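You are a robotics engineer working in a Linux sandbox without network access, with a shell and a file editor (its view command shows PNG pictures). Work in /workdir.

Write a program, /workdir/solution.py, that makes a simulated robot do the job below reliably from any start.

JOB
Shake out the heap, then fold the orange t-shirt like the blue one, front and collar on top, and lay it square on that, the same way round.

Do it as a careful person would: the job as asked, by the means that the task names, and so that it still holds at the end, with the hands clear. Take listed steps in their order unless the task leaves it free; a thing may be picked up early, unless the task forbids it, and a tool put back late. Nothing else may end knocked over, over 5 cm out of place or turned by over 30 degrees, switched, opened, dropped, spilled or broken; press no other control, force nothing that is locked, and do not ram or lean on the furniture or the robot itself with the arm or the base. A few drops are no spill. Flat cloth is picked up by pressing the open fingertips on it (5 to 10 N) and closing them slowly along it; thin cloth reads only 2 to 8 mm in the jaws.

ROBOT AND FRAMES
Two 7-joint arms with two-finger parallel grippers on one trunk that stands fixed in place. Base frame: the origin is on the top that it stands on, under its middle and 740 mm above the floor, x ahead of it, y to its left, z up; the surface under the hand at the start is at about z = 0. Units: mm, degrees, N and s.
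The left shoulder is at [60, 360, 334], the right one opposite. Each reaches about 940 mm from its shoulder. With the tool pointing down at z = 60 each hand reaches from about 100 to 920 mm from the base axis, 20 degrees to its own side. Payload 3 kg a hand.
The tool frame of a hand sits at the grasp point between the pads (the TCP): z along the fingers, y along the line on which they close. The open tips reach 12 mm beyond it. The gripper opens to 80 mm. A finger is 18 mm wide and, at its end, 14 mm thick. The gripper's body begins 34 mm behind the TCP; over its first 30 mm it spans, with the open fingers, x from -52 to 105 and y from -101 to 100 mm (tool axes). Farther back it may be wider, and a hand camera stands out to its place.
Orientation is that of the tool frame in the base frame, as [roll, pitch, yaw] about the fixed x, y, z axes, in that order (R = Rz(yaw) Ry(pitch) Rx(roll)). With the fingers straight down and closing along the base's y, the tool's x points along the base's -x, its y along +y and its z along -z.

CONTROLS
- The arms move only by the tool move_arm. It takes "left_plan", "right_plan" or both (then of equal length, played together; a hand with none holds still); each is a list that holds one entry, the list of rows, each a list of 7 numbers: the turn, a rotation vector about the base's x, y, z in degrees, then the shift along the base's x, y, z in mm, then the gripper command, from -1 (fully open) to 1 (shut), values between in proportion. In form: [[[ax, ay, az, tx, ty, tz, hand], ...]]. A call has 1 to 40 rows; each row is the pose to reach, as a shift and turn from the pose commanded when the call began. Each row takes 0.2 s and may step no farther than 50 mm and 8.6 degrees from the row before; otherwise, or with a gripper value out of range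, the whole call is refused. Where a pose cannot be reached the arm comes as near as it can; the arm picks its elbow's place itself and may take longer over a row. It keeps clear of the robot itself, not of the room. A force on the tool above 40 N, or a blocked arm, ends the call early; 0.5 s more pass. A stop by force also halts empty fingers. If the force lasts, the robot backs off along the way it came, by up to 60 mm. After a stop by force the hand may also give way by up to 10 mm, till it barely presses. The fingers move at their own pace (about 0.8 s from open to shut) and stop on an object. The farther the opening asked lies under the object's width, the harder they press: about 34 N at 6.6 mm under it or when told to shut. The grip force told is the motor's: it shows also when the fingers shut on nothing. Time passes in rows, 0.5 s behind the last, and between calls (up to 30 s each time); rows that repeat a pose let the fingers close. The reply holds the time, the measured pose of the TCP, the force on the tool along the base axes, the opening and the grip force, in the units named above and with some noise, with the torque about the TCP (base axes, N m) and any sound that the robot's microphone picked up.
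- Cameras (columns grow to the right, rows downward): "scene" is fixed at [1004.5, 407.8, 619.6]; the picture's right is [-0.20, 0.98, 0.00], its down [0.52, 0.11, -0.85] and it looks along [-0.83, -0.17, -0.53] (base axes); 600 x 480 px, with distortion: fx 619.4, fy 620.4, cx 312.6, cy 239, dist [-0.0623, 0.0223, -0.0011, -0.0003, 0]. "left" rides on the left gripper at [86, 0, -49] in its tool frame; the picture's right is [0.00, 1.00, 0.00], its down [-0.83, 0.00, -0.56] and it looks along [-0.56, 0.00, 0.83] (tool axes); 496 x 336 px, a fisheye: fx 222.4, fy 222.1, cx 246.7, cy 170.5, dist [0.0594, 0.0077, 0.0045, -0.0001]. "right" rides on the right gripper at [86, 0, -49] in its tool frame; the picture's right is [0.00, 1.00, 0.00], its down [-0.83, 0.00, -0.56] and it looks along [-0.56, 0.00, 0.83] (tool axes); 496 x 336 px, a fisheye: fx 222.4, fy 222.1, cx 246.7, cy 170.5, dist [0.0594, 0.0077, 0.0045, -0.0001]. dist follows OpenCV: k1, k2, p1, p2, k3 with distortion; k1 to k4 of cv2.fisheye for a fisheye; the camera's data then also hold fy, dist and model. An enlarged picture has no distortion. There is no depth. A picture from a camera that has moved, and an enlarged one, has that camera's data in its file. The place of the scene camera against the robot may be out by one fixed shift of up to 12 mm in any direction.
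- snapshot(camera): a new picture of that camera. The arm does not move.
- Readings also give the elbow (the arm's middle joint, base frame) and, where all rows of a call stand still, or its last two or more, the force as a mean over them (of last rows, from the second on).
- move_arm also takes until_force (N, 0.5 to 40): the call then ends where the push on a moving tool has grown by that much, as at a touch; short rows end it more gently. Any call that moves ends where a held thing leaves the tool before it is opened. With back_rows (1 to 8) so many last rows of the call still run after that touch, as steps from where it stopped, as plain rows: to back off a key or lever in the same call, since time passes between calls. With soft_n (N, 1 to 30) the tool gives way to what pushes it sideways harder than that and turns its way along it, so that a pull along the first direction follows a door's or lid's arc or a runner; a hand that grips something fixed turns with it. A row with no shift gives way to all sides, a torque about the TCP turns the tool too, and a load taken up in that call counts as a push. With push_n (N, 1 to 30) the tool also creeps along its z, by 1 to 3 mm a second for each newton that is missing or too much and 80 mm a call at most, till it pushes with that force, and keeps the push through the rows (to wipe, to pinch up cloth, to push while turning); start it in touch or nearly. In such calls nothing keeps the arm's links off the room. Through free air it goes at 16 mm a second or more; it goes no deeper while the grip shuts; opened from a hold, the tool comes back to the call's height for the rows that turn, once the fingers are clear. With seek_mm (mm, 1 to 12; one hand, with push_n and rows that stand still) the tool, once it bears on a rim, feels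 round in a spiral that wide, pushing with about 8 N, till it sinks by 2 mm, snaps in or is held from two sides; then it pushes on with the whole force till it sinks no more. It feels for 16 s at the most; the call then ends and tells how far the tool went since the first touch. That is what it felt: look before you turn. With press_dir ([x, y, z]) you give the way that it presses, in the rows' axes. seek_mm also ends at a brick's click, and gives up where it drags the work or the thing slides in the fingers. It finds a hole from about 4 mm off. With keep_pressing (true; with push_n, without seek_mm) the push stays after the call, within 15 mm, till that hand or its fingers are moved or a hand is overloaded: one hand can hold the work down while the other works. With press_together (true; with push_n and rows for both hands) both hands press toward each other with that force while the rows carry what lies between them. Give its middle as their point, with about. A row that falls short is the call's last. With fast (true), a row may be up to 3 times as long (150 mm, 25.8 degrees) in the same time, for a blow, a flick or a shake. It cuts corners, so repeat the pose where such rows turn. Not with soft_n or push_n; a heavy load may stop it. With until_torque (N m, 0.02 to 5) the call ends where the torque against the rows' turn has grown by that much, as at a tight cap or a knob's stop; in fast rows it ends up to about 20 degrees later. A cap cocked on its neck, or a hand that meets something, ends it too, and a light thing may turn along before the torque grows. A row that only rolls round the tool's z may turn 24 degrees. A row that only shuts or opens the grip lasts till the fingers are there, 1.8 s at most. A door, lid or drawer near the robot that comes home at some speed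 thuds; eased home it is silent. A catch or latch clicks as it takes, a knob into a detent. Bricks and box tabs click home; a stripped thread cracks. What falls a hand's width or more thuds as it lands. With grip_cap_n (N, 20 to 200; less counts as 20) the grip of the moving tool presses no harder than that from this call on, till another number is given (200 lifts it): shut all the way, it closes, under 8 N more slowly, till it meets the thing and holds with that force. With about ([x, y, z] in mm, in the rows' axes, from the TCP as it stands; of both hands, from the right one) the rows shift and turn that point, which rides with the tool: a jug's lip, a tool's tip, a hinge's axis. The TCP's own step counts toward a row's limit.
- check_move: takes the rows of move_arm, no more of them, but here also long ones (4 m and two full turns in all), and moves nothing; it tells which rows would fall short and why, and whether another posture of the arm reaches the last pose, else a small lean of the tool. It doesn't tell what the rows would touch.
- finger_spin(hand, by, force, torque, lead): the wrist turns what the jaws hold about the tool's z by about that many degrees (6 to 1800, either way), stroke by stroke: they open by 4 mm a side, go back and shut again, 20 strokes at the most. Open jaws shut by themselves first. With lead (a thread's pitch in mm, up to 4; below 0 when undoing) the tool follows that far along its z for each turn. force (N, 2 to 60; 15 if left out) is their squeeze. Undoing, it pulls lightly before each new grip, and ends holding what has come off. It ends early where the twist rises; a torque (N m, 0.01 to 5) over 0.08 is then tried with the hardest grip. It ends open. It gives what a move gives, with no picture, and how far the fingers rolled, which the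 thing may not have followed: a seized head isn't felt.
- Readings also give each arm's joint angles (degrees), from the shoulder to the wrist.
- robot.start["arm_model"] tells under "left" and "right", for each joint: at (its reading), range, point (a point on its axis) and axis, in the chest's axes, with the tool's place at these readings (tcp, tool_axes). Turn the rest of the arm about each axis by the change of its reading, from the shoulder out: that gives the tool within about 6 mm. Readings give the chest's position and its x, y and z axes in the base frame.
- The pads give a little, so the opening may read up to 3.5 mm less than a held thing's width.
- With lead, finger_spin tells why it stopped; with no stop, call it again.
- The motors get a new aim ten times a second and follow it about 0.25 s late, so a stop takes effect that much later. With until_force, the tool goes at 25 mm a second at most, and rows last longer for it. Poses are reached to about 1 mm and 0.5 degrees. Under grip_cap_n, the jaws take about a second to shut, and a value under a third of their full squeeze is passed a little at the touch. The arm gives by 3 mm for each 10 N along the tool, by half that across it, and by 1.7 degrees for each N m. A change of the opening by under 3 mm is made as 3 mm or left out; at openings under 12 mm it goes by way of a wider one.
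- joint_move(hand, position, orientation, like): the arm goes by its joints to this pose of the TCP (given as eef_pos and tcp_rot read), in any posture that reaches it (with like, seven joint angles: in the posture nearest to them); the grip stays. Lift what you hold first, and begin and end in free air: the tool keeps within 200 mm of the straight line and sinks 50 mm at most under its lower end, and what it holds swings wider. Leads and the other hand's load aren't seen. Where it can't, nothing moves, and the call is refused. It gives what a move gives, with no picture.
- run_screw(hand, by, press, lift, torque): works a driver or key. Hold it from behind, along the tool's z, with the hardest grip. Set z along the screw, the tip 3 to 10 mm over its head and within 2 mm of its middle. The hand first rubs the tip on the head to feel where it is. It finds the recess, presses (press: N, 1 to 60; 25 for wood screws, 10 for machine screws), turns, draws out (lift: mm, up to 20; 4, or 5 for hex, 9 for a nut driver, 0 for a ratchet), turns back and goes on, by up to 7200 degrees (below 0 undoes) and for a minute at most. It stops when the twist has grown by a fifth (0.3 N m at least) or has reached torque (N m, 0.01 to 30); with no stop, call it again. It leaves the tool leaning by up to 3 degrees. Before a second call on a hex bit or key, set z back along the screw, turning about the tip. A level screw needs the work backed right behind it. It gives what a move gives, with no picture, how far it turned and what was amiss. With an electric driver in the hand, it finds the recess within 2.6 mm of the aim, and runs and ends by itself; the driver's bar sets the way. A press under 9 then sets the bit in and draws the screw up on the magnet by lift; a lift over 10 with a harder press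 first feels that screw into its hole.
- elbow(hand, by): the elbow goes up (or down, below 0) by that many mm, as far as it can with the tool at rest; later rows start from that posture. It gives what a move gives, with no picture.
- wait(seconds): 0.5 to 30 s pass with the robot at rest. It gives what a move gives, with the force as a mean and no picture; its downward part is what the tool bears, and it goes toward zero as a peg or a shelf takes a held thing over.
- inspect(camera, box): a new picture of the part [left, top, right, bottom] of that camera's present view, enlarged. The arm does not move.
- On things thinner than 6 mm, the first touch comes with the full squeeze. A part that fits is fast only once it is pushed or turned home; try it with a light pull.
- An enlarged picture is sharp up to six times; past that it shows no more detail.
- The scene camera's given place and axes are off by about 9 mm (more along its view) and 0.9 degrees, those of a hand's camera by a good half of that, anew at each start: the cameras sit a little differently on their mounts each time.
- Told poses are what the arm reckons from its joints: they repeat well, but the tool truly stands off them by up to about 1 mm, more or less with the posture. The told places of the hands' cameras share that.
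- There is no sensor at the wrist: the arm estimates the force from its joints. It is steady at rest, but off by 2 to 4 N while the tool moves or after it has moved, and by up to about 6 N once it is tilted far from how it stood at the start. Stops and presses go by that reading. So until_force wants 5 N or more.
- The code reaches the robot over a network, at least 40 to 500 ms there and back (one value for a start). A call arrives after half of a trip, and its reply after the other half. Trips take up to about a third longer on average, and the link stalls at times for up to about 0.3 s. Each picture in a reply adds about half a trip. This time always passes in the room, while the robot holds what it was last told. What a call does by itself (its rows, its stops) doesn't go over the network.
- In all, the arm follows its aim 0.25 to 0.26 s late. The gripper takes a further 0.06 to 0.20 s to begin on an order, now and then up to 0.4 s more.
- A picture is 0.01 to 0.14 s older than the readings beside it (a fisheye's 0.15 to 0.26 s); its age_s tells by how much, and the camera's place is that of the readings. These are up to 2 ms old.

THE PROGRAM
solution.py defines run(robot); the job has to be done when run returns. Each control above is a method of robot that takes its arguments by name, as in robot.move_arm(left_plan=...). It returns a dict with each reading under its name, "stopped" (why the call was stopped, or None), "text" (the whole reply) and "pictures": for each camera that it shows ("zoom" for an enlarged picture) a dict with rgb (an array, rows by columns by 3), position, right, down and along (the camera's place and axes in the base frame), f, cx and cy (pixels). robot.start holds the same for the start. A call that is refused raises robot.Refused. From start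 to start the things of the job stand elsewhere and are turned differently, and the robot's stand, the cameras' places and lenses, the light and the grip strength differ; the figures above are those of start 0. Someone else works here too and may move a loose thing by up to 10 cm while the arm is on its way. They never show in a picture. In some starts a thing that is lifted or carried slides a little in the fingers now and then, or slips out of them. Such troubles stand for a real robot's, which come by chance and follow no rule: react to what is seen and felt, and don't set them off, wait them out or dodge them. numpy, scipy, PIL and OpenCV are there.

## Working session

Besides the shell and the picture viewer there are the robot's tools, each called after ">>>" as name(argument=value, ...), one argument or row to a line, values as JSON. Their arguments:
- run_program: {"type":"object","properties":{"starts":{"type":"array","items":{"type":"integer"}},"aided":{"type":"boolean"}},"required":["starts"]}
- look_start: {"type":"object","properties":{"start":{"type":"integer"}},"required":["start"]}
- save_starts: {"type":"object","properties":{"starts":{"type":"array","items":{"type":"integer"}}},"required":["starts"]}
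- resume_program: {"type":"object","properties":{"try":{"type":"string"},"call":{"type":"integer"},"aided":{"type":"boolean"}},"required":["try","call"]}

Start 0 reads:
time: 0.0
left_eef_pos: [439.1, 508.3, 347.6]
left_tcp_rot: [-180.0, 0.0, 180.0]
left_wrist_force: [0.0, 0.0, 0.0]
left_torque: [0.0, 0.0, 0.0]
left_opening: 80.1
left_finger_force: 0.1
left_joint angles: [-20.9, -25.3, -0.4, 142.2, -0.2, 63.1, -21.1]
left_elbow: [2.9, 339.0, 655.0]
right_eef_pos: [520.1, 74.7, 280.3]
right_tcp_rot: [180.0, 0.0, -179.9]
right_wrist_force: [0.0, 0.0, 0.0]
right_torque: [0.0, 0.0, 0.0]
right_opening: 80.1
right_finger_force: 0.0
right_joint angles: [38.4, 17.2, 5.5, 103.4, -1.9, 59.4, 44.5]
right_elbow: [189.9, -247.1, 612.2]
chest position: [0.1, -0.0, 334.1]
chest axes: [[1.0, 0.0004, 0.0], [-0.0004, 1.0, 0.0], [0.0, 0.0, 1.0]]
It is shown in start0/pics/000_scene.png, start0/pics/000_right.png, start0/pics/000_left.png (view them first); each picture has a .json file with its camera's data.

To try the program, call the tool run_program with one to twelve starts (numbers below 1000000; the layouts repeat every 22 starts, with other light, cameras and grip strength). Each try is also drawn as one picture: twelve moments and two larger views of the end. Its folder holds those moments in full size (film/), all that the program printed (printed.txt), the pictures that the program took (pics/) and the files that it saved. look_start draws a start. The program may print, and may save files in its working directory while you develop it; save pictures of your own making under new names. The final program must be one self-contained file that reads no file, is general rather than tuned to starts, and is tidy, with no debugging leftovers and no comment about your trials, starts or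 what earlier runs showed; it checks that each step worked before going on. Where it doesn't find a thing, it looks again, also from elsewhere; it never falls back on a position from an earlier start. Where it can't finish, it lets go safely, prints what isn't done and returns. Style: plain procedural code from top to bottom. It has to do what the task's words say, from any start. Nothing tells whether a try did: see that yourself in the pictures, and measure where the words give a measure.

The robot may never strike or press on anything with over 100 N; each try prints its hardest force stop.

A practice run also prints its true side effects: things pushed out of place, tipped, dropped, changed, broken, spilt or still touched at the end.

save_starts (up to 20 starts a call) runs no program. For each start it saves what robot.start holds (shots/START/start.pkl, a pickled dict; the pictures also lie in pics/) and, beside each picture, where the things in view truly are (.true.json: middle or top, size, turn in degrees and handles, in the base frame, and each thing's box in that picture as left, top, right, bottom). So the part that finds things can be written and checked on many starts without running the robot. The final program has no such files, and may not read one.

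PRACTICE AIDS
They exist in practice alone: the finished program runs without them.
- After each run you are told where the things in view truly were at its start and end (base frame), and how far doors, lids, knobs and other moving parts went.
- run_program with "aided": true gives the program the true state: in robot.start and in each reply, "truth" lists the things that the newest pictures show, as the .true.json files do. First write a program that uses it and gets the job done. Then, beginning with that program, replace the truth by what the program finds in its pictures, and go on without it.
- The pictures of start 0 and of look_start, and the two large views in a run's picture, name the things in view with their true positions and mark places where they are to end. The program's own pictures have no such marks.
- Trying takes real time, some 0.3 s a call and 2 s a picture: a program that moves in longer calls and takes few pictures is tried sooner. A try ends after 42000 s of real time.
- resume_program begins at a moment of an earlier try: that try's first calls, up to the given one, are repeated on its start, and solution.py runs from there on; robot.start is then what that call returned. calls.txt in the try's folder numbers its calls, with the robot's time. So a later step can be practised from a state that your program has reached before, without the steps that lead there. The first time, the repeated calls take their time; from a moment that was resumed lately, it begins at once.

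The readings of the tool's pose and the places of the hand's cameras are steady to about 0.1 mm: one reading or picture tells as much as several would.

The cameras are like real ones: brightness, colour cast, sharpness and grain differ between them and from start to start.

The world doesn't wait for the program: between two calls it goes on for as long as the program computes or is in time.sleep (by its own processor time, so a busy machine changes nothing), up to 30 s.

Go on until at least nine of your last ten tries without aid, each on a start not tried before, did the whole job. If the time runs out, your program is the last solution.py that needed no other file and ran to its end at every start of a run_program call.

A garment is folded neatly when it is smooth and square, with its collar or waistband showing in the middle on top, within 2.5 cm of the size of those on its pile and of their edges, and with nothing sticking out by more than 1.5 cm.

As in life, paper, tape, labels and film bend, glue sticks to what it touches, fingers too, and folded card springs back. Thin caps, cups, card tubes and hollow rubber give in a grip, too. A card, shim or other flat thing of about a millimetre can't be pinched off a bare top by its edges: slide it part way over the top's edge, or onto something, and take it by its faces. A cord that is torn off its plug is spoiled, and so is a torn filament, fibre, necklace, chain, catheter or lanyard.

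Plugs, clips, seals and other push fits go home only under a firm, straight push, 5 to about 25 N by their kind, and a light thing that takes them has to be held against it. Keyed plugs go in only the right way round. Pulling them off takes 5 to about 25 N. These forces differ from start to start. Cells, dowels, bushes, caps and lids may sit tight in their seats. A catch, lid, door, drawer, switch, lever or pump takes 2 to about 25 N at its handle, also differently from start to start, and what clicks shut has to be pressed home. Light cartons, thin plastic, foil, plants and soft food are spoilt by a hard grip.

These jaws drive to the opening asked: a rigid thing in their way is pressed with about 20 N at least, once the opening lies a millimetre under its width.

```bash
cd /workdir; ls -laR . | head -50; cat start0/pics/*.json; nproc; free -g; python3 -c "import cv2, numpy, scipy, sys; print(cv2.__version__, numpy.__version__, scipy.__version__, sys.version)"; pip list 2>/dev/null
```

```text
.:
total 16
drwxr-xr-x  4 agent agent 4096 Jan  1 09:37 .
drwxr-xr-x 22 root  root  4096 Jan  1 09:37 ..
drwxr-xr-x  2 agent agent 4096 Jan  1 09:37 pics
drwxr-xr-x  3 agent agent 4096 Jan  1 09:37 start0

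./pics:
total 8
drwxr-xr-x 2 agent agent 4096 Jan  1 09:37 .
drwxr-xr-x 4 agent agent 4096 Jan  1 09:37 ..

./start0:
total 12
drwxr-xr-x 3 agent agent 4096 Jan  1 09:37 .
drwxr-xr-x 4 agent agent 4096 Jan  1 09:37 ..
drwxr-xr-x 2 agent agent 4096 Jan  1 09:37 pics

./start0/pics:
total 828
drwxr-xr-x 2 agent agent   4096 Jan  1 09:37 .
drwxr-xr-x 3 agent agent   4096 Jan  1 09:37 ..
-rw-r--r-- 1 agent agent    266 Jan  1  1970 000_left.json
-rw-r--r-- 1 agent agent 221086 Jan  1  1970 000_left.png
-rw-r--r-- 1 agent agent    268 Jan  1  1970 000_right.json
-rw-r--r-- 1 agent agent 229671 Jan  1  1970 000_right.png
-rw-r--r-- 1 agent agent    275 Jan  1  1970 000_scene.json
-rw-r--r-- 1 agent agent 371284 Jan  1  1970 000_scene.png
{"position": [352.9, 507.8, 397.0], "right": [0.0002, 1.0, 0.0011], "down": [0.8278, -0.0008, 0.561], "along": [0.561, 0.0009, -0.8278], "f": 222.4, "cx": 246.7, "cy": 170.5, "fy": 222.1, "dist": [0.0594, 0.0077, 0.0045, -0.0001], "model": "fisheye", "age_s": 0.188}{"position": [433.1, 74.1, 328.4], "right": [-0.0005, 1.0, 0.0013], "down": [0.8278, -0.0004, 0.5612], "along": [0.5612, 0.0014, -0.8277], "f": 222.4, "cx": 246.7, "cy": 170.5, "fy": 222.1, "dist": [0.0594, 0.0077, 0.0045, -0.0001], "model": "fisheye", "age_s": 0.195}{"position": [1004.5, 407.8, 619.6], "right": [-0.2029, 0.9792, 0.0], "down": [0.5203, 0.1078, -0.8471], "along": [-0.8295, -0.1719, -0.5314], "f": 619.4, "cx": 312.6, "cy": 239.0, "fy": 620.4, "dist": [-0.0623, 0.0223, -0.0011, -0.0003, 0], "model": "radial", "age_s": 0.05}2
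               total        used        free      shared  buff/cache   available
Mem:               3           0           3           0           0           3
Swap:              0           0           0
4.12.0 2.3.5 1.16.1 3.13.15 (main, Aug  5 2026, 12:25:43) [GCC 15.3.0]
```

View /workdir/start0/pics/000_scene.png

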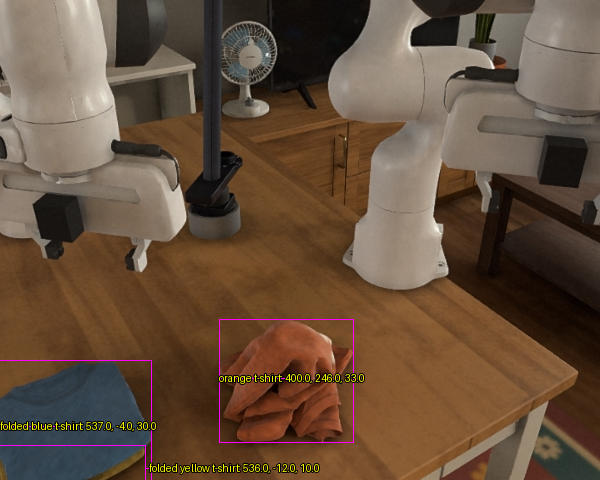

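View /workdir/start0/pics/000_right.png

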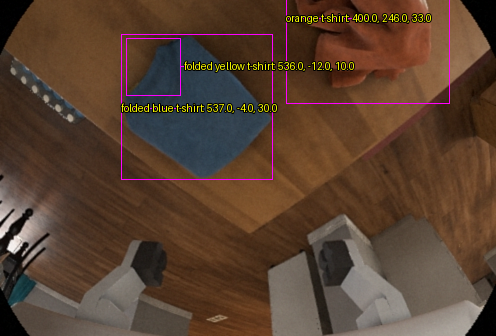

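View /workdir/start0/pics/000_left.png

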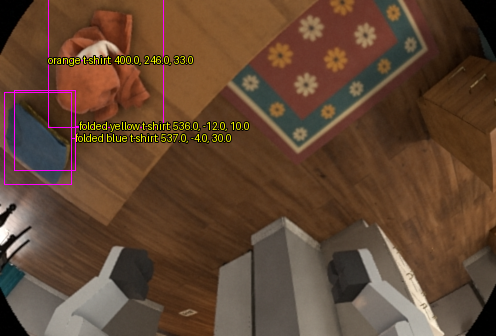

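>>> save_starts(
  starts=[0,1,2,3,4,5,6,7,8,9,10,11,12,13,14,15,16,17,18,19],
)

```text
shots/0: start.pkl, pics/000_scene.true.json, pics/000_right.true.json, pics/000_left.true.json
shots/1: start.pkl, pics/000_scene.true.json, pics/000_right.true.json, pics/000_left.true.json
shots/2: start.pkl, pics/000_scene.true.json, pics/000_right.true.json, pics/000_left.true.json
shots/3: start.pkl, pics/000_scene.true.json, pics/000_right.true.json, pics/000_left.true.json
shots/4: start.pkl, pics/000_scene.true.json, pics/000_right.true.json, pics/000_left.true.json
shots/5: start.pkl, pics/000_scene.true.json, pics/000_right.true.json, pics/000_left.true.json
shots/6: start.pkl, pics/000_scene.true.json, pics/000_right.true.json, pics/000_left.true.json
shots/7: start.pkl, pics/000_scene.true.json, pics/000_right.true.json, pics/000_left.true.json
shots/8: start.pkl, pics/000_scene.true.json, pics/000_right.true.json, pics/000_left.true.json
shots/9: start.pkl, pics/000_scene.true.json, pics/000_right.true.json, pics/000_left.true.json
shots/10: start.pkl, pics/000_scene.true.json, pics/000_right.true.json, pics/000_left.true.json
shots/11: start.pkl, pics/000_scene.true.json, pics/000_right.true.json, pics/000_left.true.json
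shots/12: start.pkl, pics/000_scene.true.json, pics/000_right.true.json, pics/000_left.true.json
shots/13: start.pkl, pics/000_scene.true.json, pics/000_right.true.json, pics/000_left.true.json
shots/14: start.pkl, pics/000_scene.true.json, pics/000_right.true.json, pics/000_left.true.json
shots/15: start.pkl, pics/000_scene.true.json, pics/000_right.true.json, pics/000_left.true.json
shots/16: start.pkl, pics/000_scene.true.json, pics/000_right.true.json, pics/000_left.true.json
shots/17: start.pkl, pics/000_scene.true.json, pics/000_right.true.json, pics/000_left.true.json
shots/18: start.pkl, pics/000_scene.true.json, pics/000_right.true.json, pics/000_left.true.json
shots/19: start.pkl, pics/000_scene.true.json, pics/000_right.true.json, pics/000_left.true.json
```

>>> look_start(
  start=1,
)

```text
time: 0.0
left_eef_pos: [588.6, -76.9, 314.1]
left_tcp_rot: [180.0, 0.0, 180.0]
left_wrist_force: [0.0, 0.0, 0.0]
left_torque: [0.0, 0.0, 0.0]
left_opening: 79.9
left_finger_force: 0.0
left_joint angles: [36.1, 25.5, 4.3, 85.9, -1.9, 68.7, 40.7]
left_elbow: [226.0, 231.1, 584.0]
right_eef_pos: [415.4, -478.0, 296.6]
right_tcp_rot: [-180.0, 0.0, -180.0]
right_wrist_force: [0.0, 0.0, 0.0]
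right_torque: [0.0, 0.0, 0.0]
right_opening: 79.9
right_finger_force: 0.1
right_joint angles: [-20.1, -28.4, 1.6, 152.6, 1.0, 55.8, -19.2]
right_elbow: [-12.1, -331.1, 651.1]
chest position: [0.2, -0.0, 334.0]
chest axes: [[1.0, 0.0002, 0.0], [-0.0002, 1.0, 0.0], [0.0, 0.0, 1.0]]
pictures: runs/002_start1/pics/000_scene.png, runs/002_start1/pics/000_right.png, runs/002_start1/pics/000_left.png
```

```bash
cd /workdir; ls shots/0 shots/0/pics runs/002_start1; cat shots/0/pics/*.true.json; python3 -c "
import pickle
d=pickle.load(open('shots/0/start.pkl','rb'))
for k,v in d.items():
    if k=='pictures':
        for c,p in v.items(): print(c,{a:(b if a!='rgb' else b.shape) for a,b in p.items()})
    else: print(k,':',v)
"
python3 -c "
from PIL import Image
W=Image.new('RGB',(400*5,320*4))
for i in range(20):
    W.paste(Image.open(f'shots/{i}/pics/000_scene.png').resize((400,320)),(i%5*400,i//5*320))
W.save('/tmp/m.png')
"
```

```text
runs/002_start1:
pics

shots/0:
pics
start.pkl

shots/0/pics:
000_left.json
000_left.png
000_left.true.json
000_right.json
000_right.png
000_right.true.json
000_scene.json
000_scene.png
000_scene.true.json
{"time_s": 0.0, "things": [{"name": "orange t-shirt", "centre": [400.0, 246.0, 33.0], "corners": [[457.0, 334.0, 3.0], [311.0, 322.0, 10.0], [360.0, 144.0, 7.0], [495.0, 205.0, 14.0]], "top_z": 117.0, "own_corners": [[334.0, 166.0, 3.0], [413.0, 207.0, 1.0], [496.0, 218.0, 4.0], [322.0, 308.0, 1.0]], "lies_open": 0.23, "neck": [459.0, 328.0, 11.0], "box": [48, -3, 163, 127]}, {"name": "folded blue t-shirt", "centre": [537.0, -4.0, 30.0], "size": [180.0, 199.0, 20.0], "yaw": 136.0, "tilt": 0, "foot_top_z": [20.0, 41.0], "box": [4, 92, 71, 184]}, {"name": "folded yellow t-shirt", "centre": [536.0, -12.0, 10.0], "size": [180.0, 199.0, 20.0],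 "yaw": 133.0, "tilt": 0, "foot_top_z": [-2.0, 22.0], "box": [14, 90, 75, 170]}]}{"time_s": 0.0, "things": [{"name": "orange t-shirt", "centre": [400.0, 246.0, 33.0], "corners": [[457.0, 334.0, 3.0], [311.0, 322.0, 10.0], [360.0, 144.0, 7.0], [495.0, 205.0, 14.0]], "top_z": 117.0, "own_corners": [[334.0, 166.0, 3.0], [413.0, 207.0, 1.0], [496.0, 218.0, 4.0], [322.0, 308.0, 1.0]], "lies_open": 0.23, "neck": [459.0, 328.0, 11.0], "box": [286, -67, 449, 103]}, {"name": "folded blue t-shirt", "centre": [537.0, -4.0, 30.0], "size": [180.0, 199.0, 20.0], "yaw": 136.0, "tilt": 0, "foot_top_z": [20.0, 41.0], "box": [121, 34, 272, 179]}, {"name": "folded yellow t-shirt", "centre": [536.0, -12.0, 10.0], "size": [180.0, 199.0, 20.0], "yaw": 133.0, "tilt": 0, "foot_top_z": [-2.0, 22.0], "box": [126, 38, 180, 95]}]}{"time_s": 0.0, "things": [{"name": "orange t-shirt", "centre": [400.0, 246.0, 33.0], "corners": [[457.0, 334.0, 3.0], [311.0, 322.0, 10.0], [360.0, 144.0, 7.0], [495.0, 205.0, 14.0]], "top_z": 117.0, "own_corners": [[334.0, 166.0, 3.0], [413.0, 207.0, 1.0], [496.0, 218.0, 4.0], [322.0, 308.0, 1.0]], "lies_open": 0.23, "neck": [459.0, 328.0, 11.0], "box": [219, 319, 353, 442]}, {"name": "folded blue t-shirt", "centre": [537.0, -4.0, 30.0], "size": [180.0, 199.0, 20.0], "yaw": 136.0, "tilt": 0, "foot_top_z": [20.0, 41.0], "box": [-4, 360, 151, 493]}, {"name": "folded yellow t-shirt", "centre": [536.0, -12.0, 10.0], "size": [180.0, 199.0, 20.0], "yaw": 133.0, "tilt": 0, "foot_top_z": [-2.0, 22.0], "box": [-3, 445, 145, 492]}]}stopped : None
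text : time: 0.0
left_eef_pos: [439.1, 508.3, 347.6]
left_tcp_rot: [-180.0, 0.0, 180.0]
left_wrist_force: [0.0, 0.0, 0.0]
left_torque: [0.0, 0.0, 0.0]
left_opening: 80.1
left_finger_force: 0.1
left_joint angles: [-20.9, -25.3, -0.4, 142.2, -0.2, 63.1, -21.1]
left_elbow: [2.9, 339.0, 655.0]
right_eef_pos: [520.1, 74.7, 280.3]
right_tcp_rot: [180.0, 0.0, -179.9]
right_wrist_force: [0.0, 0.0, 0.0]
right_torque: [0.0, 0.0, 0.0]
right_opening: 80.1
right_finger_force: 0.0
right_joint angles: [38.4, 17.2, 5.5, 103.4, -1.9, 59.4, 44.5]
right_elbow: [189.9, -247.1, 612.2]
chest position: [0.1, -0.0, 334.1]
chest axes: [[1.0, 0.0004, 0.0], [-0.0004, 1.0, 0.0], [0.0, 0.0, 1.0]]
time : 0.0
left_eef_pos : [439.1, 508.3, 347.6]
left_tcp_rot : [-180.0, 0.0, 180.0]
left_wrist_force : [0.0, 0.0, 0.0]
left_torque : [0.0, 0.0, 0.0]
left_opening : 80.1
left_finger_force : 0.1
left_joint angles : [-20.9, -25.3, -0.4, 142.2, -0.2, 63.1, -21.1]
left_elbow : [2.9, 339.0, 655.0]
right_eef_pos : [520.1, 74.7, 280.3]
right_tcp_rot : [180.0, 0.0, -179.9]
right_wrist_force : [0.0, 0.0, 0.0]
right_torque : [0.0, 0.0, 0.0]
right_opening : 80.1
right_finger_force : 0.0
right_joint angles : [38.4, 17.2, 5.5, 103.4, -1.9, 59.4, 44.5]
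right_elbow : [189.9, -247.1, 612.2]
chest position : [0.1, -0.0, 334.1]
chest axes : [[1.0, 0.0004, 0.0], [-0.0004, 1.0, 0.0], [0.0, 0.0, 1.0]]
scene {'position': array([1004.5,  407.8,  619.6]), 'right': array([-0.2029,  0.9792,  0.    ]), 'down': array([ 0.5203,  0.1078, -0.8471]), 'along': array([-0.8295, -0.1719, -0.5314]), 'f': 619.4, 'cx': 312.6, 'cy': 239.0, 'fy': 620.4, 'dist': array([-0.0623,  0.0223, -0.0011, -0.0003,  0.    ]), 'model': 'radial', 'age_s': 0.05, 'rgb': (480, 600, 3)}
right {'position': array([433.1,  74.1, 328.4]), 'right': array([-5.0e-04,  1.0e+00,  1.3e-03]), 'down': array([ 8.278e-01, -4.000e-04,  5.612e-01]), 'along': array([ 0.5612,  0.0014, -0.8277]), 'f': 222.4, 'cx': 246.7, 'cy': 170.5, 'fy': 222.1, 'dist': array([ 0.0594,  0.0077,  0.0045, -0.0001]), 'model': 'fisheye', 'age_s': 0.195, 'rgb': (336, 496, 3)}
left {'position': array([352.9, 507.8, 397. ]), 'right': array([2.0e-04, 1.0e+00, 1.1e-03]), 'down': array([ 8.278e-01, -8.000e-04,  5.610e-01]), 'along': array([ 0.561 ,  0.0009, -0.8278]), 'f': 222.4, 'cx': 246.7, 'cy': 170.5, 'fy': 222.1, 'dist': array([ 0.0594,  0.0077,  0.0045, -0.0001]), 'model': 'fisheye', 'age_s': 0.188, 'rgb': (336, 496, 3)}
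arm_model : {'left': {'at': [-20.9, -25.3, -0.4, 142.22, -0.21, 63.07, -21.15], 'range': [[-164.0, 164.0], [-99.0, 99.0], [-164.0, 164.0], [6.0, 174.0], [-164.0, 164.0], [-33.0, 179.0], [-209.0, 119.0]], 'point': [[60.0, 360.0, 0.0], [60.0, 360.0, 0.0], [-66.2, 311.8, 285.7], [3.3, 339.0, 321.0], [357.3, 476.4, 220.7], [357.3, 476.4, 220.7], [439.4, 508.2, 113.7]], 'axis': [[0.0, 0.0, -1.0], [-0.3567, 0.9342, 0.0], [0.3992, 0.1524, -0.9041], [-0.3626, 0.9319, -0.003], [-0.8314, -0.3221, 0.4528], [-0.3611, 0.9325, 0.0003], [0.0, -0.0003, 1.0]], 'slides': [False, False, False, False, False, False, False], 'tcp': [439.4, 508.2, 13.7], 'tool_axes': [[-1.0, -0.0003, 0.0], [-0.0003, 1.0, 0.0003], [0.0, 0.0003, -1.0]]}, 'right': {'at': [38.38, 17.23, 5.48, 103.41, -1.86, 59.4, 44.51], 'range': [[-164.0, 164.0], [-99.0, 99.0], [-164.0, 164.0], [6.0, 174.0], [-164.0, 164.0], [-33.0, 179.0], [-209.0, 119.0]], 'point': [[60.0, -360.0, 0.0], [60.0, -360.0, 0.0], [133.4, -301.9, 301.9], [190.0, -247.0, 277.5], [457.3, 12.5, 153.3], [457.3, 12.5, 153.3], [520.0, 74.4, 46.4]], 'axis': [[0.0, 0.0, 1.0], [-0.6208, 0.7839, 0.0], [0.2322, 0.1839, 0.9551], [-0.6895, 0.7237, 0.0283], [0.6135, 0.6044, -0.5083], [-0.7016, 0.7125, 0.0004], [0.0003, 0.0008, -1.0]], 'slides': [False, False, False, False, False, False, False], 'tcp': [520.1, 74.5, -53.6], 'tool_axes': [[-1.0, -0.0009, -0.0003], [-0.0009, 1.0, 0.0008], [0.0003, 0.0008, -1.0]]}}
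```

View /tmp/m.png

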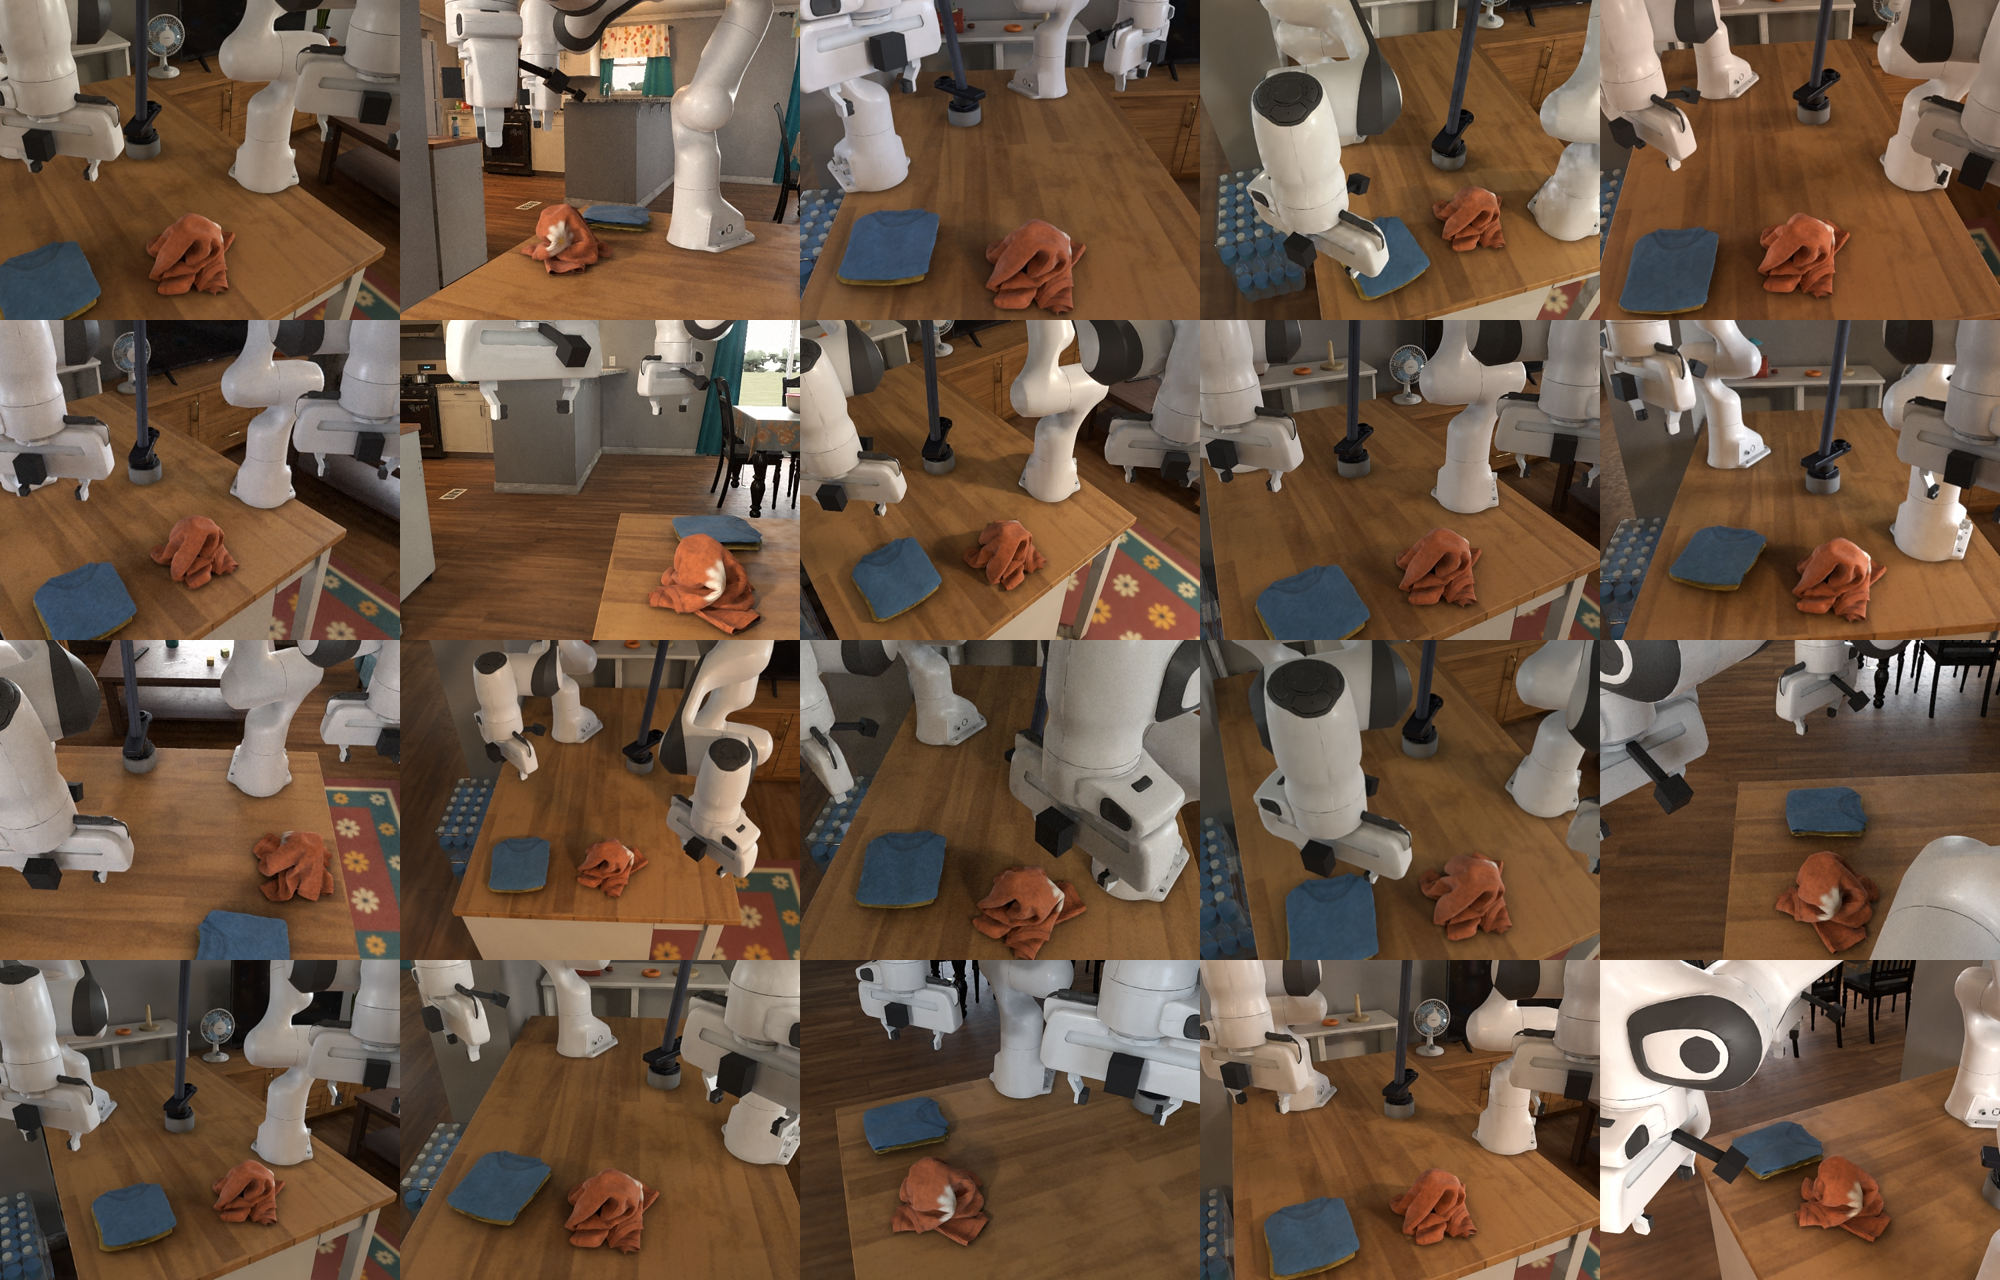

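```bash
cd /workdir; cat > lib0.py <<'E'
import numpy as np, cv2, pickle, json
def project(p,P):
    P=np.asarray(P,float); d=P-np.asarray(p['position'])
    x=d@np.asarray(p['right']);y=d@np.asarray(p['down']);z=d@np.asarray(p['along'])
    m=p.get('model'); k=p.get('dist')
    if m=='fisheye':
        r=np.hypot(x,y)+1e-9; t=np.arctan2(r,z); td=t*(1+k[0]*t**2+k[1]*t**4+k[2]*t**6+k[3]*t**8)
        u=x/r*td; v=y/r*td; ok=t<1.25
    else:
        zz=np.maximum(z,1e-3);u=x/zz;v=y/zz; r2=u*u+v*v; ok=(z>1)&(r2<1.5)
        if k is not None:
            s=1+k[0]*r2+k[1]*r2**2+k[4]*r2**3
            u,v=u*s+2*k[2]*u*v+k[3]*(r2+2*u*u), v*s+k[2]*(r2+2*v*v)+2*k[3]*u*v
    return p['cx']+p['f']*u, p['cy']+p.get('fy',p['f'])*v, ok
def topview(p,x0,x1,y0,y1,res=2,z=0):
    # rows: x from x1 down to x0; columns: y from y1 to y0
    X,Y=np.meshgrid(np.arange(x1,x0,-res),np.arange(y1,y0,-res),indexing='ij')
    u,v,ok=project(p,np.stack([X,Y,np.full_like(X,z)],-1))
    u=np.where(ok,u,-10);v=np.where(ok,v,-10)
    return cv2.remap(np.ascontiguousarray(p['rgb']),u.astype('f4'),v.astype('f4'),cv2.INTER_LINEAR)
E
python3 -c "
import json,pickle,numpy as np
from lib0 import *
from PIL import Image
ims=[]
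for i in range(20):
    d=pickle.load(open(f'shots/{i}/start.pkl','rb'))
    T={}
    for c in ['scene','left','right']:
        for t in json.load(open(f'shots/{i}/pics/000_{c}.true.json'))['things']: T[t['name']]=t
    o=T.get('orange t-shirt');b=T.get('folded blue t-shirt');y=T.get('folded yellow t-shirt',{})
    print(i,list(T) if len(T)!=3 else '',o['centre'],o['top_z'],o['lies_open'],'neck',o['neck'],'| B',b['centre'],b['size'],b['yaw'],y.get('yaw'),'| cam',d['pictures']['scene']['position'], d['arm_model']['left']['point'][0],d['chest position'],d['left_eef_pos'],d['right_eef_pos'])
    im=topview(d['pictures']['scene'],-400,900,-800,800,4)
    cv2.putText(im,str(i),(5,20),0,.7,(255,255,0),2)
    ims.append(im)
Image.fromarray(np.vstack([np.hstack(ims[k*5:k*5+5]) for k in range(4)])).save('/tmp/m.png')
"
```

```text
0  [400.0, 246.0, 33.0] 117.0 0.23 neck [459.0, 328.0, 11.0] | B [537.0, -4.0, 30.0] [180.0, 199.0, 20.0] 136.0 133.0 | cam [1004.5  407.8  619.6] [60.0, 360.0, 0.0] [0.1, -0.0, 334.1] [439.1, 508.3, 347.6] [520.1, 74.7, 280.3]
1  [390.0, -398.0, 33.0] 117.0 0.23 neck [478.0, -447.0, 11.0] | B [181.0, -566.0, 30.0] [180.0, 199.0, 20.0] 58.0 56.0 | cam [648.5 443.  344.7] [60.0, 360.0, 0.0] [0.2, -0.0, 334.0] [588.6, -76.9, 314.1] [415.4, -478.0, 296.6]
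2  [556.0, -365.0, 33.0] 117.0 0.23 neck [653.0, -393.0, 11.0] | B [311.0, -499.0, 30.0] [180.0, 199.0, 20.0] 44.0 41.0 | cam [ 858.8 -800.6  569.2] [60.0, 360.0, 0.0] [0.1, 0.0, 334.0] [541.2, -33.1, 278.6] [423.7, -538.6, 373.4]
3  [188.0, 156.0, 33.0] 117.0 0.23 neck [216.0, 253.0, 11.0] | B [394.0, 12.0, 30.0] [180.0, 199.0, 20.0] 151.0 148.0 | cam [858.9 340.6 843.4] [60.0, 360.0, 0.0] [-0.1, -0.0, 334.1] [416.9, 503.0, 373.2] [604.9, 64.2, 333.9]
4  [446.0, 289.0, 33.0] 117.0 0.23 neck [483.0, 383.0, 11.0] | B [629.0, 104.0, 30.0] [180.0, 199.0, 20.0] 130.0 128.0 | cam [838.6 602.2 690.6] [60.0, 360.0, 0.0] [0.1, -0.0, 334.0] [367.9, 541.6, 288.2] [572.1, 71.4, 264.6]
5  [339.0, 199.0, 33.0] 117.0 0.23 neck [363.0, 297.0, 11.0] | B [514.0, -11.0, 30.0] [180.0, 199.0, 20.0] 128.0 126.0 | cam [1036.4  285.   689.4] [60.0, 360.0, 0.0] [-0.2, -0.0, 334.0] [486.8, 470.5, 356.1] [561.1, 6.7, 334.8]
6  [367.0, 222.0, 33.0] 117.0 0.23 neck [409.0, 314.0, 11.0] | B [513.0, -7.0, 30.0] [180.0, 199.0, 20.0] 146.0 144.0 | cam [-45.1 756.  406.2] [60.0, 360.0, 0.0] [-0.0, 0.1, 334.1] [435.6, 511.4, 356.7] [668.0, 1.1, 301.0]
7  [332.0, 256.0, 33.0] 117.0 0.23 neck [342.0, 357.0, 11.0] | B [431.0, -3.0, 30.0] [180.0, 199.0, 20.0] 133.0 131.0 | cam [882.1 311.6 809.9] [60.0, 360.0, 0.0] [-0.1, 0.1, 334.2] [400.9, 527.6, 373.5] [484.6, 4.0, 329.1]
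8  [369.0, 369.0, 33.0] 117.0 0.23 neck [426.0, 453.0, 11.0] | B [547.0, 167.0, 30.0] [180.0, 199.0, 20.0] 141.0 138.0 | cam [978.8 498.5 592.9] [60.0, 360.0, 0.0] [0.1, -0.1, 334.1] [390.7, 555.0, 288.8] [539.7, 85.5, 279.7]
9  [316.0, 286.0, 33.0] 117.0 0.23 neck [358.0, 377.0, 11.0] | B [419.0, 40.0, 30.0] [180.0, 199.0, 20.0] 118.0 115.0 | cam [826.7 645.9 588.9] [60.0, 360.0, 0.0] [-0.0, -0.0, 333.9] [352.4, 511.6, 315.1] [515.5, 46.1, 366.5]
10  [363.0, 434.0, 33.0] 117.0 0.23 neck [305.0, 517.0, 11.0] | B [584.0, 299.0, 30.0] [180.0, 199.0, 20.0] 175.0 172.0 | cam [861.9 263.  816. ] [60.0, 360.0, 0.0] [0.0, 0.1, 333.8] [342.7, 515.6, 352.9] [596.3, 34.3, 342.9]
11  [414.0, 277.0, 33.0] 117.0 0.23 neck [464.0, 365.0, 11.0] | B [605.0, 92.0, 30.0] [180.0, 199.0, 20.0] 141.0 139.0 | cam [925.9 826.4 993.6] [60.0, 360.0, 0.0] [-0.3, -0.1, 334.1] [399.6, 560.3, 303.9] [546.4, 56.3, 340.9]
12  [284.0, 293.0, 33.0] 117.0 0.23 neck [345.0, 374.0, 11.0] | B [415.0, 55.0, 30.0] [180.0, 199.0, 20.0] 143.0 140.0 | cam [575.6 633.6 706.7] [60.0, 360.0, 0.0] [0.1, -0.1, 334.1] [334.1, 430.6, 334.1] [484.9, 10.1, 264.0]
13  [413.0, 271.0, 33.0] 117.0 0.23 neck [445.0, 367.0, 11.0] | B [573.0, 39.0, 30.0] [180.0, 199.0, 20.0] 124.0 121.0 | cam [856.8 311.3 781.2] [60.0, 360.0, 0.0] [0.1, 0.0, 334.0] [464.3, 485.5, 292.0] [596.7, 105.8, 290.1]
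14  [321.0, 176.0, 33.0] 117.0 0.23 neck [389.0, 250.0, 11.0] | B [488.0, -26.0, 30.0] [180.0, 199.0, 20.0] 135.0 133.0 | cam [ 10.3 615.3 677.7] [60.0, 360.0, 0.0] [0.0, -0.0, 334.0] [404.9, 445.8, 366.3] [484.5, 19.7, 287.9]
15  [310.0, 314.0, 33.0] 117.0 0.23 neck [373.0, 394.0, 11.0] | B [465.0, 72.0, 30.0] [180.0, 199.0, 20.0] 132.0 129.0 | cam [1063.4  463.8  639.5] [60.0, 360.0, 0.0] [0.1, 0.1, 333.7] [451.2, 527.2, 373.5] [597.2, 7.1, 287.6]
16  [477.0, 292.0, 33.0] 117.0 0.23 neck [495.0, 392.0, 11.0] | B [607.0, 86.0, 30.0] [180.0, 199.0, 20.0] 120.0 118.0 | cam [857.4 719.  660.2] [60.0, 360.0, 0.0] [-0.0, 0.0, 334.2] [446.9, 517.3, 367.2] [592.4, 2.6, 315.7]
17  [537.0, -342.0, 33.0] 117.0 0.23 neck [625.0, -391.0, 11.0] | B [363.0, -539.0, 30.0] [180.0, 199.0, 20.0] 47.0 44.0 | cam [973.7 -15.  671.4] [60.0, 360.0, 0.0] [0.1, 0.1, 334.1] [566.9, -37.5, 371.9] [395.3, -452.5, 288.0]
18  [422.0, 274.0, 33.0] 117.0 0.23 neck [447.0, 372.0, 11.0] | B [594.0, 64.0, 30.0] [180.0, 199.0, 20.0] 136.0 134.0 | cam [1040.8  487.   599.9] [60.0, 360.0, 0.0] [0.1, -0.1, 334.0] [454.9, 505.2, 317.8] [593.8, 5.2, 311.7]
19  [345.0, 123.0, 33.0] 117.0 0.23 neck [412.0, 198.0, 11.0] | B [527.0, -7.0, 30.0] [180.0, 199.0, 20.0] 139.0 136.0 | cam [235.8 741.4 615.7] [60.0, 360.0, 0.0] [0.1, -0.1, 333.8] [506.8, 441.0, 277.9] [483.5, 34.7, 314.9]
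```

View /tmp/m.png

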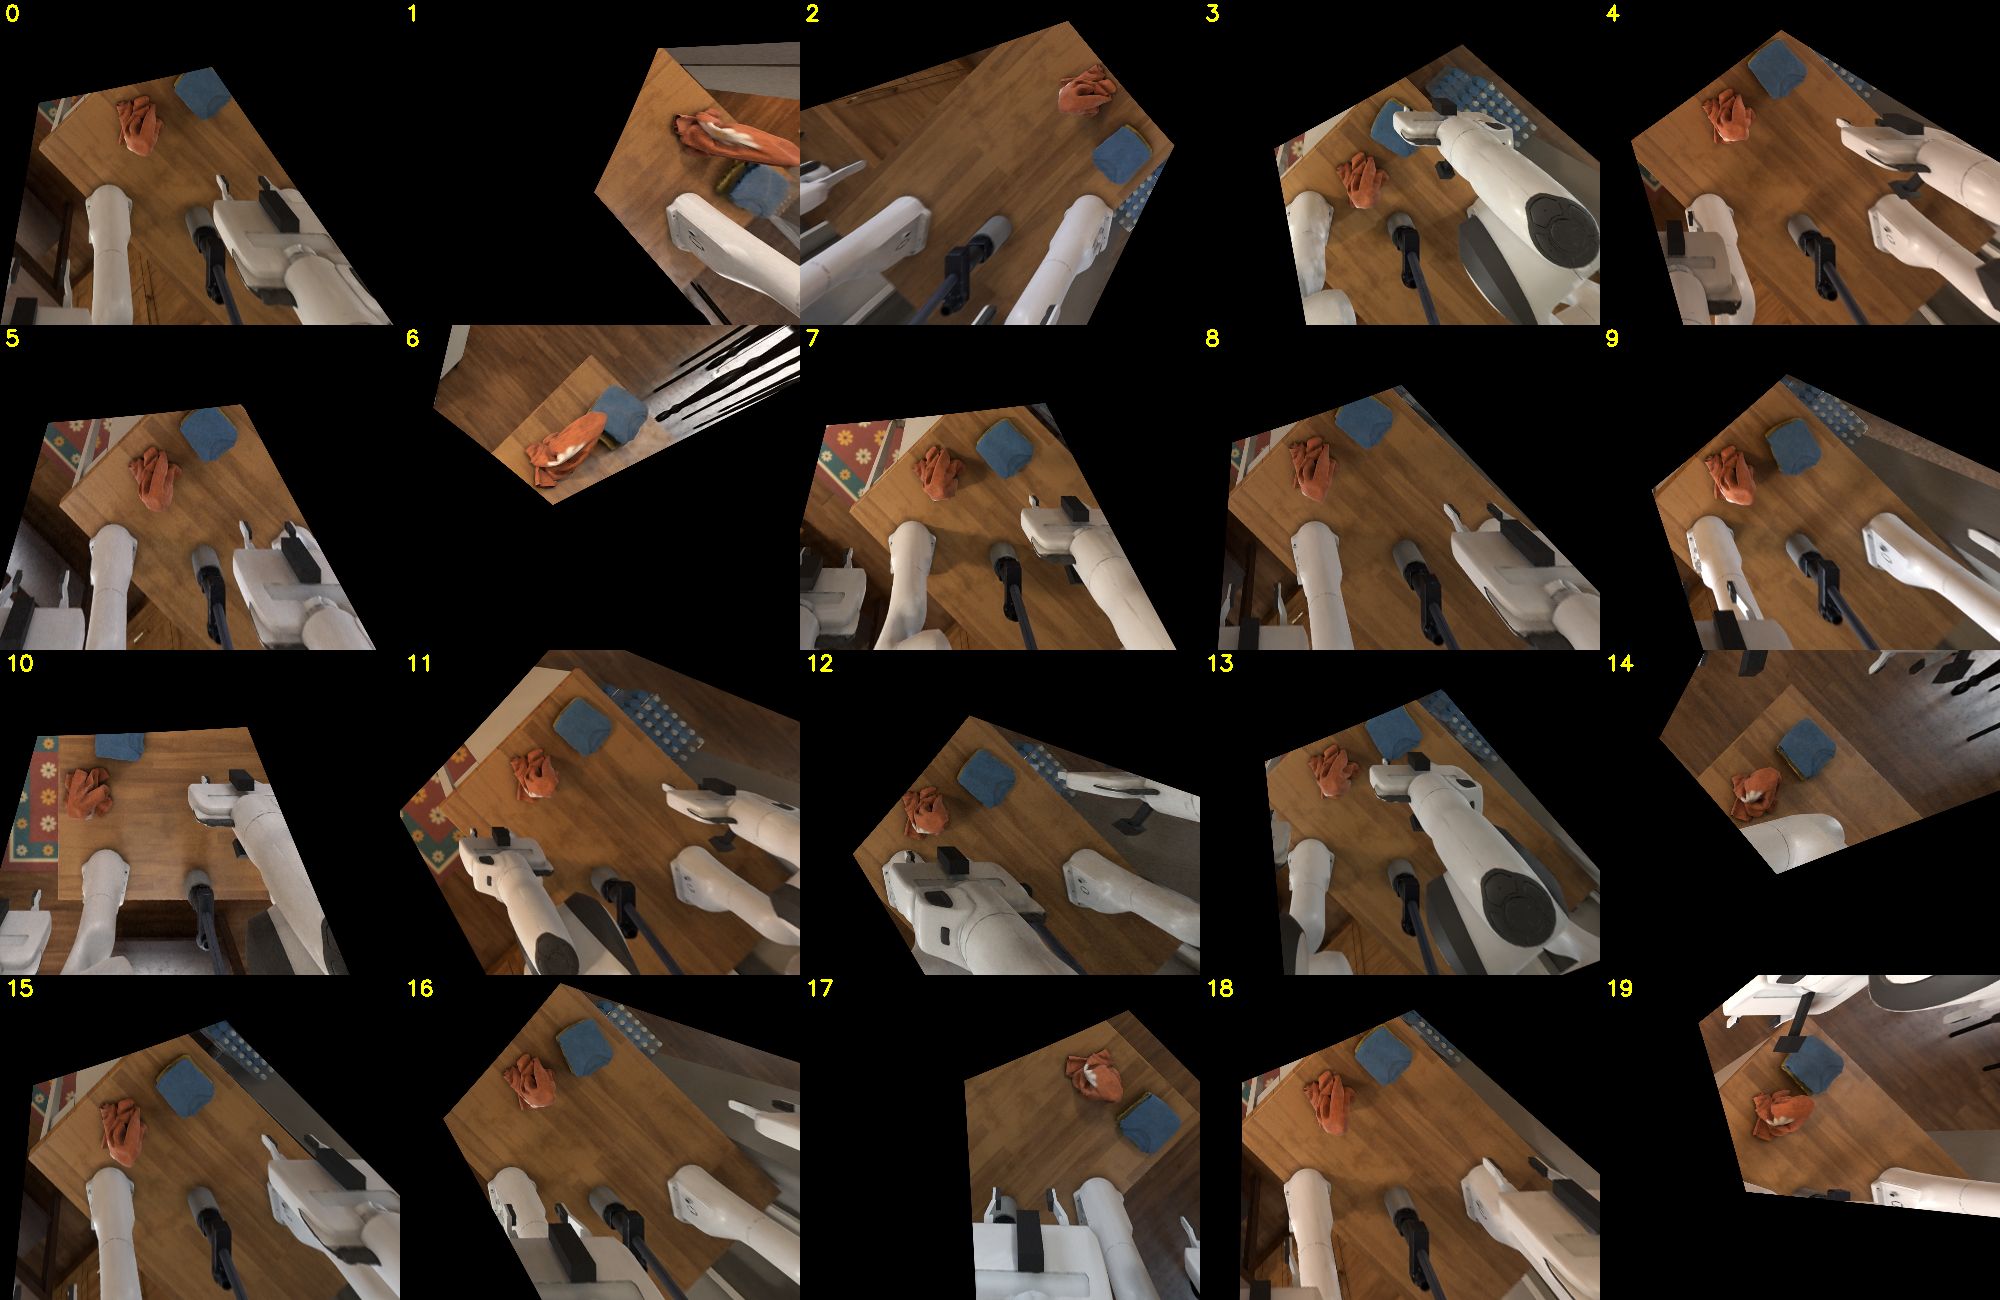

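```bash
cd /workdir; mkdir -p dev; cat > dev/base.py <<'E'
import time
import numpy as np
import cv2
from scipy.spatial.transform import Rotation as Rot

HANDS = ("left", "right")
S = {}


def begin(robot):
    S["robot"] = robot
    S["last"] = robot.start
    S["grip"] = {h: (-1.0 if robot.start[h + "_opening"] > 70 else 1.0) for h in HANDS}
    S["pos"] = {h: np.array(robot.start[h + "_eef_pos"], float) for h in HANDS}
    S["rot"] = {h: Rot.from_euler("xyz", robot.start[h + "_tcp_rot"], degrees=True) for h in HANDS}


def sync(r, hands=HANDS):
    S["last"] = r
    for h in hands:
        S["pos"][h] = np.array(r[h + "_eef_pos"], float)
        S["rot"][h] = Rot.from_euler("xyz", r[h + "_tcp_rot"], degrees=True)


def down(yaw=0.0, tilt=0.0, roll=0.0):
    """Fingers down, camera on the side opposite to heading yaw; tilt leans the tips toward yaw."""
    return Rot.from_euler("z", yaw, degrees=True) * Rot.from_euler("y", -tilt, degrees=True) * Rot.from_euler("x", roll, degrees=True) * Rot.from_matrix(np.diag([-1.0, 1, -1]))


def play(paths, **kw):
    """paths: hand -> list of (pos, rot, grip) absolute rows."""
    n = max(len(p) for p in paths.values())
    r = None
    for a in range(0, n, 40):
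        args = {}
        for h, p in paths.items():
            p = p + [p[-1]] * (n - len(p))
            args[h + "_plan"] = [[[*map(float, (q * S["rot"][h].inv()).as_rotvec(degrees=True)), *map(float, x - S["pos"][h]), float(g)] for x, q, g in p[a:a + 40]]]
        r = S["robot"].move_arm(**args, **kw)
        S["last"] = r
        for h, p in paths.items():
            x, q, g = p[min(a + 39, len(p) - 1)]
            S["grip"][h] = g
            S["pos"][h], S["rot"][h] = np.array(x, float), q
            err = np.linalg.norm(np.array(r[h + "_eef_pos"]) - x)
            if r["stopped"] or err > 6 or "push_n" in kw:
                print("  off", h, round(err, 1), r["stopped"])
                sync(r, [h])
        if r["stopped"]:
            break
    return r


def seg(a, b, n):
    (x0, q0, g0), (x1, q1, g1) = a, b
    v = (q1 * q0.inv()).as_rotvec()
    return [(x0 + (x1 - x0) * t, Rot.from_rotvec(v * t) * q0, g1) for t in np.arange(1, n + 1) / n]


def route(step=45, turn=8, **ways):
    """ways: hand -> list of waypoints (pos|None, rot|None, grip|None)."""
    cur = {h: (S["pos"][h], S["rot"][h], S["grip"][h]) for h in ways}
    out = {h: [] for h in ways}
    for i in range(max(len(w) for w in ways.values())):
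        nxt, n = {}, 1
        for h, w in ways.items():
            p = (tuple(w[min(i, len(w) - 1)]) + (None, None))[:3]
            nxt[h] = (cur[h][0] if p[0] is None else np.array(p[0], float), cur[h][1] if p[1] is None else p[1], cur[h][2] if p[2] is None else p[2])
            n = max(n, np.ceil(np.linalg.norm(nxt[h][0] - cur[h][0]) / step), np.ceil(np.degrees((nxt[h][1] * cur[h][1].inv()).magnitude()) / turn))
        for h in ways:
            out[h] += seg(cur[h], nxt[h], int(n))
        cur = nxt
    return out


def go(step=45, turn=8, opts=None, **ways):
    return play(route(step, turn, **ways), **(opts or {}))


def truth(r):
    return {t["name"]: t for t in r.get("truth", [])} if not isinstance(r.get("truth"), dict) else {t["name"]: t for t in r["truth"]["things"]}
E
cat > dev/e1.py <<'E'
def run(robot):
    begin(robot)
    t0=time.time()
    print(type(robot.start.get("truth")), robot.start.get("truth"))
    print([a for a in dir(robot) if not a.startswith('_')])
    T=truth(robot.start)
    b=np.array(T["folded blue t-shirt"]["centre"]); o=np.array(T["orange t-shirt"]["centre"])
    r=go(right=[([b[0]+90,b[1]-50,250],down(0,-30))])
    print(r["text"], list(r), list(r["pictures"]), time.time()-t0)
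    r=robot.snapshot(camera="right"); print(r["text"],list(r["pictures"]), time.time()-t0)
    r=robot.inspect(camera="right",box=[150,80,350,260]); print(r["text"],{k:(v if k!='rgb' else v.shape) for k,v in r["pictures"]["zoom"].items()}, time.time()-t0)
    r=go(right=[([450,-300,350],down(0,0))], left=[([o[0],o[1],250],down(0,0))])
    print(r["text"], time.time()-t0)
    r=go(left=[([o[0],o[1],60],)],step=30)
    print(r["text"], time.time()-t0)
    r=go(left=[(None,None,1)]*3)
    print(r["text"], time.time()-t0)
    r=go(left=[([o[0],o[1],600],)])
    print(r["text"], time.time()-t0)
    r=robot.snapshot(camera="scene"); print(r.get("truth"))
    r=go(right=[([o[0],o[1]-330,350],down(90,50))])
    r=robot.snapshot(camera="right"); print(r.get("truth"))
    print(r["text"], time.time()-t0)
E
cat dev/base.py dev/e1.py > solution.py
```

```text
(no output)
```

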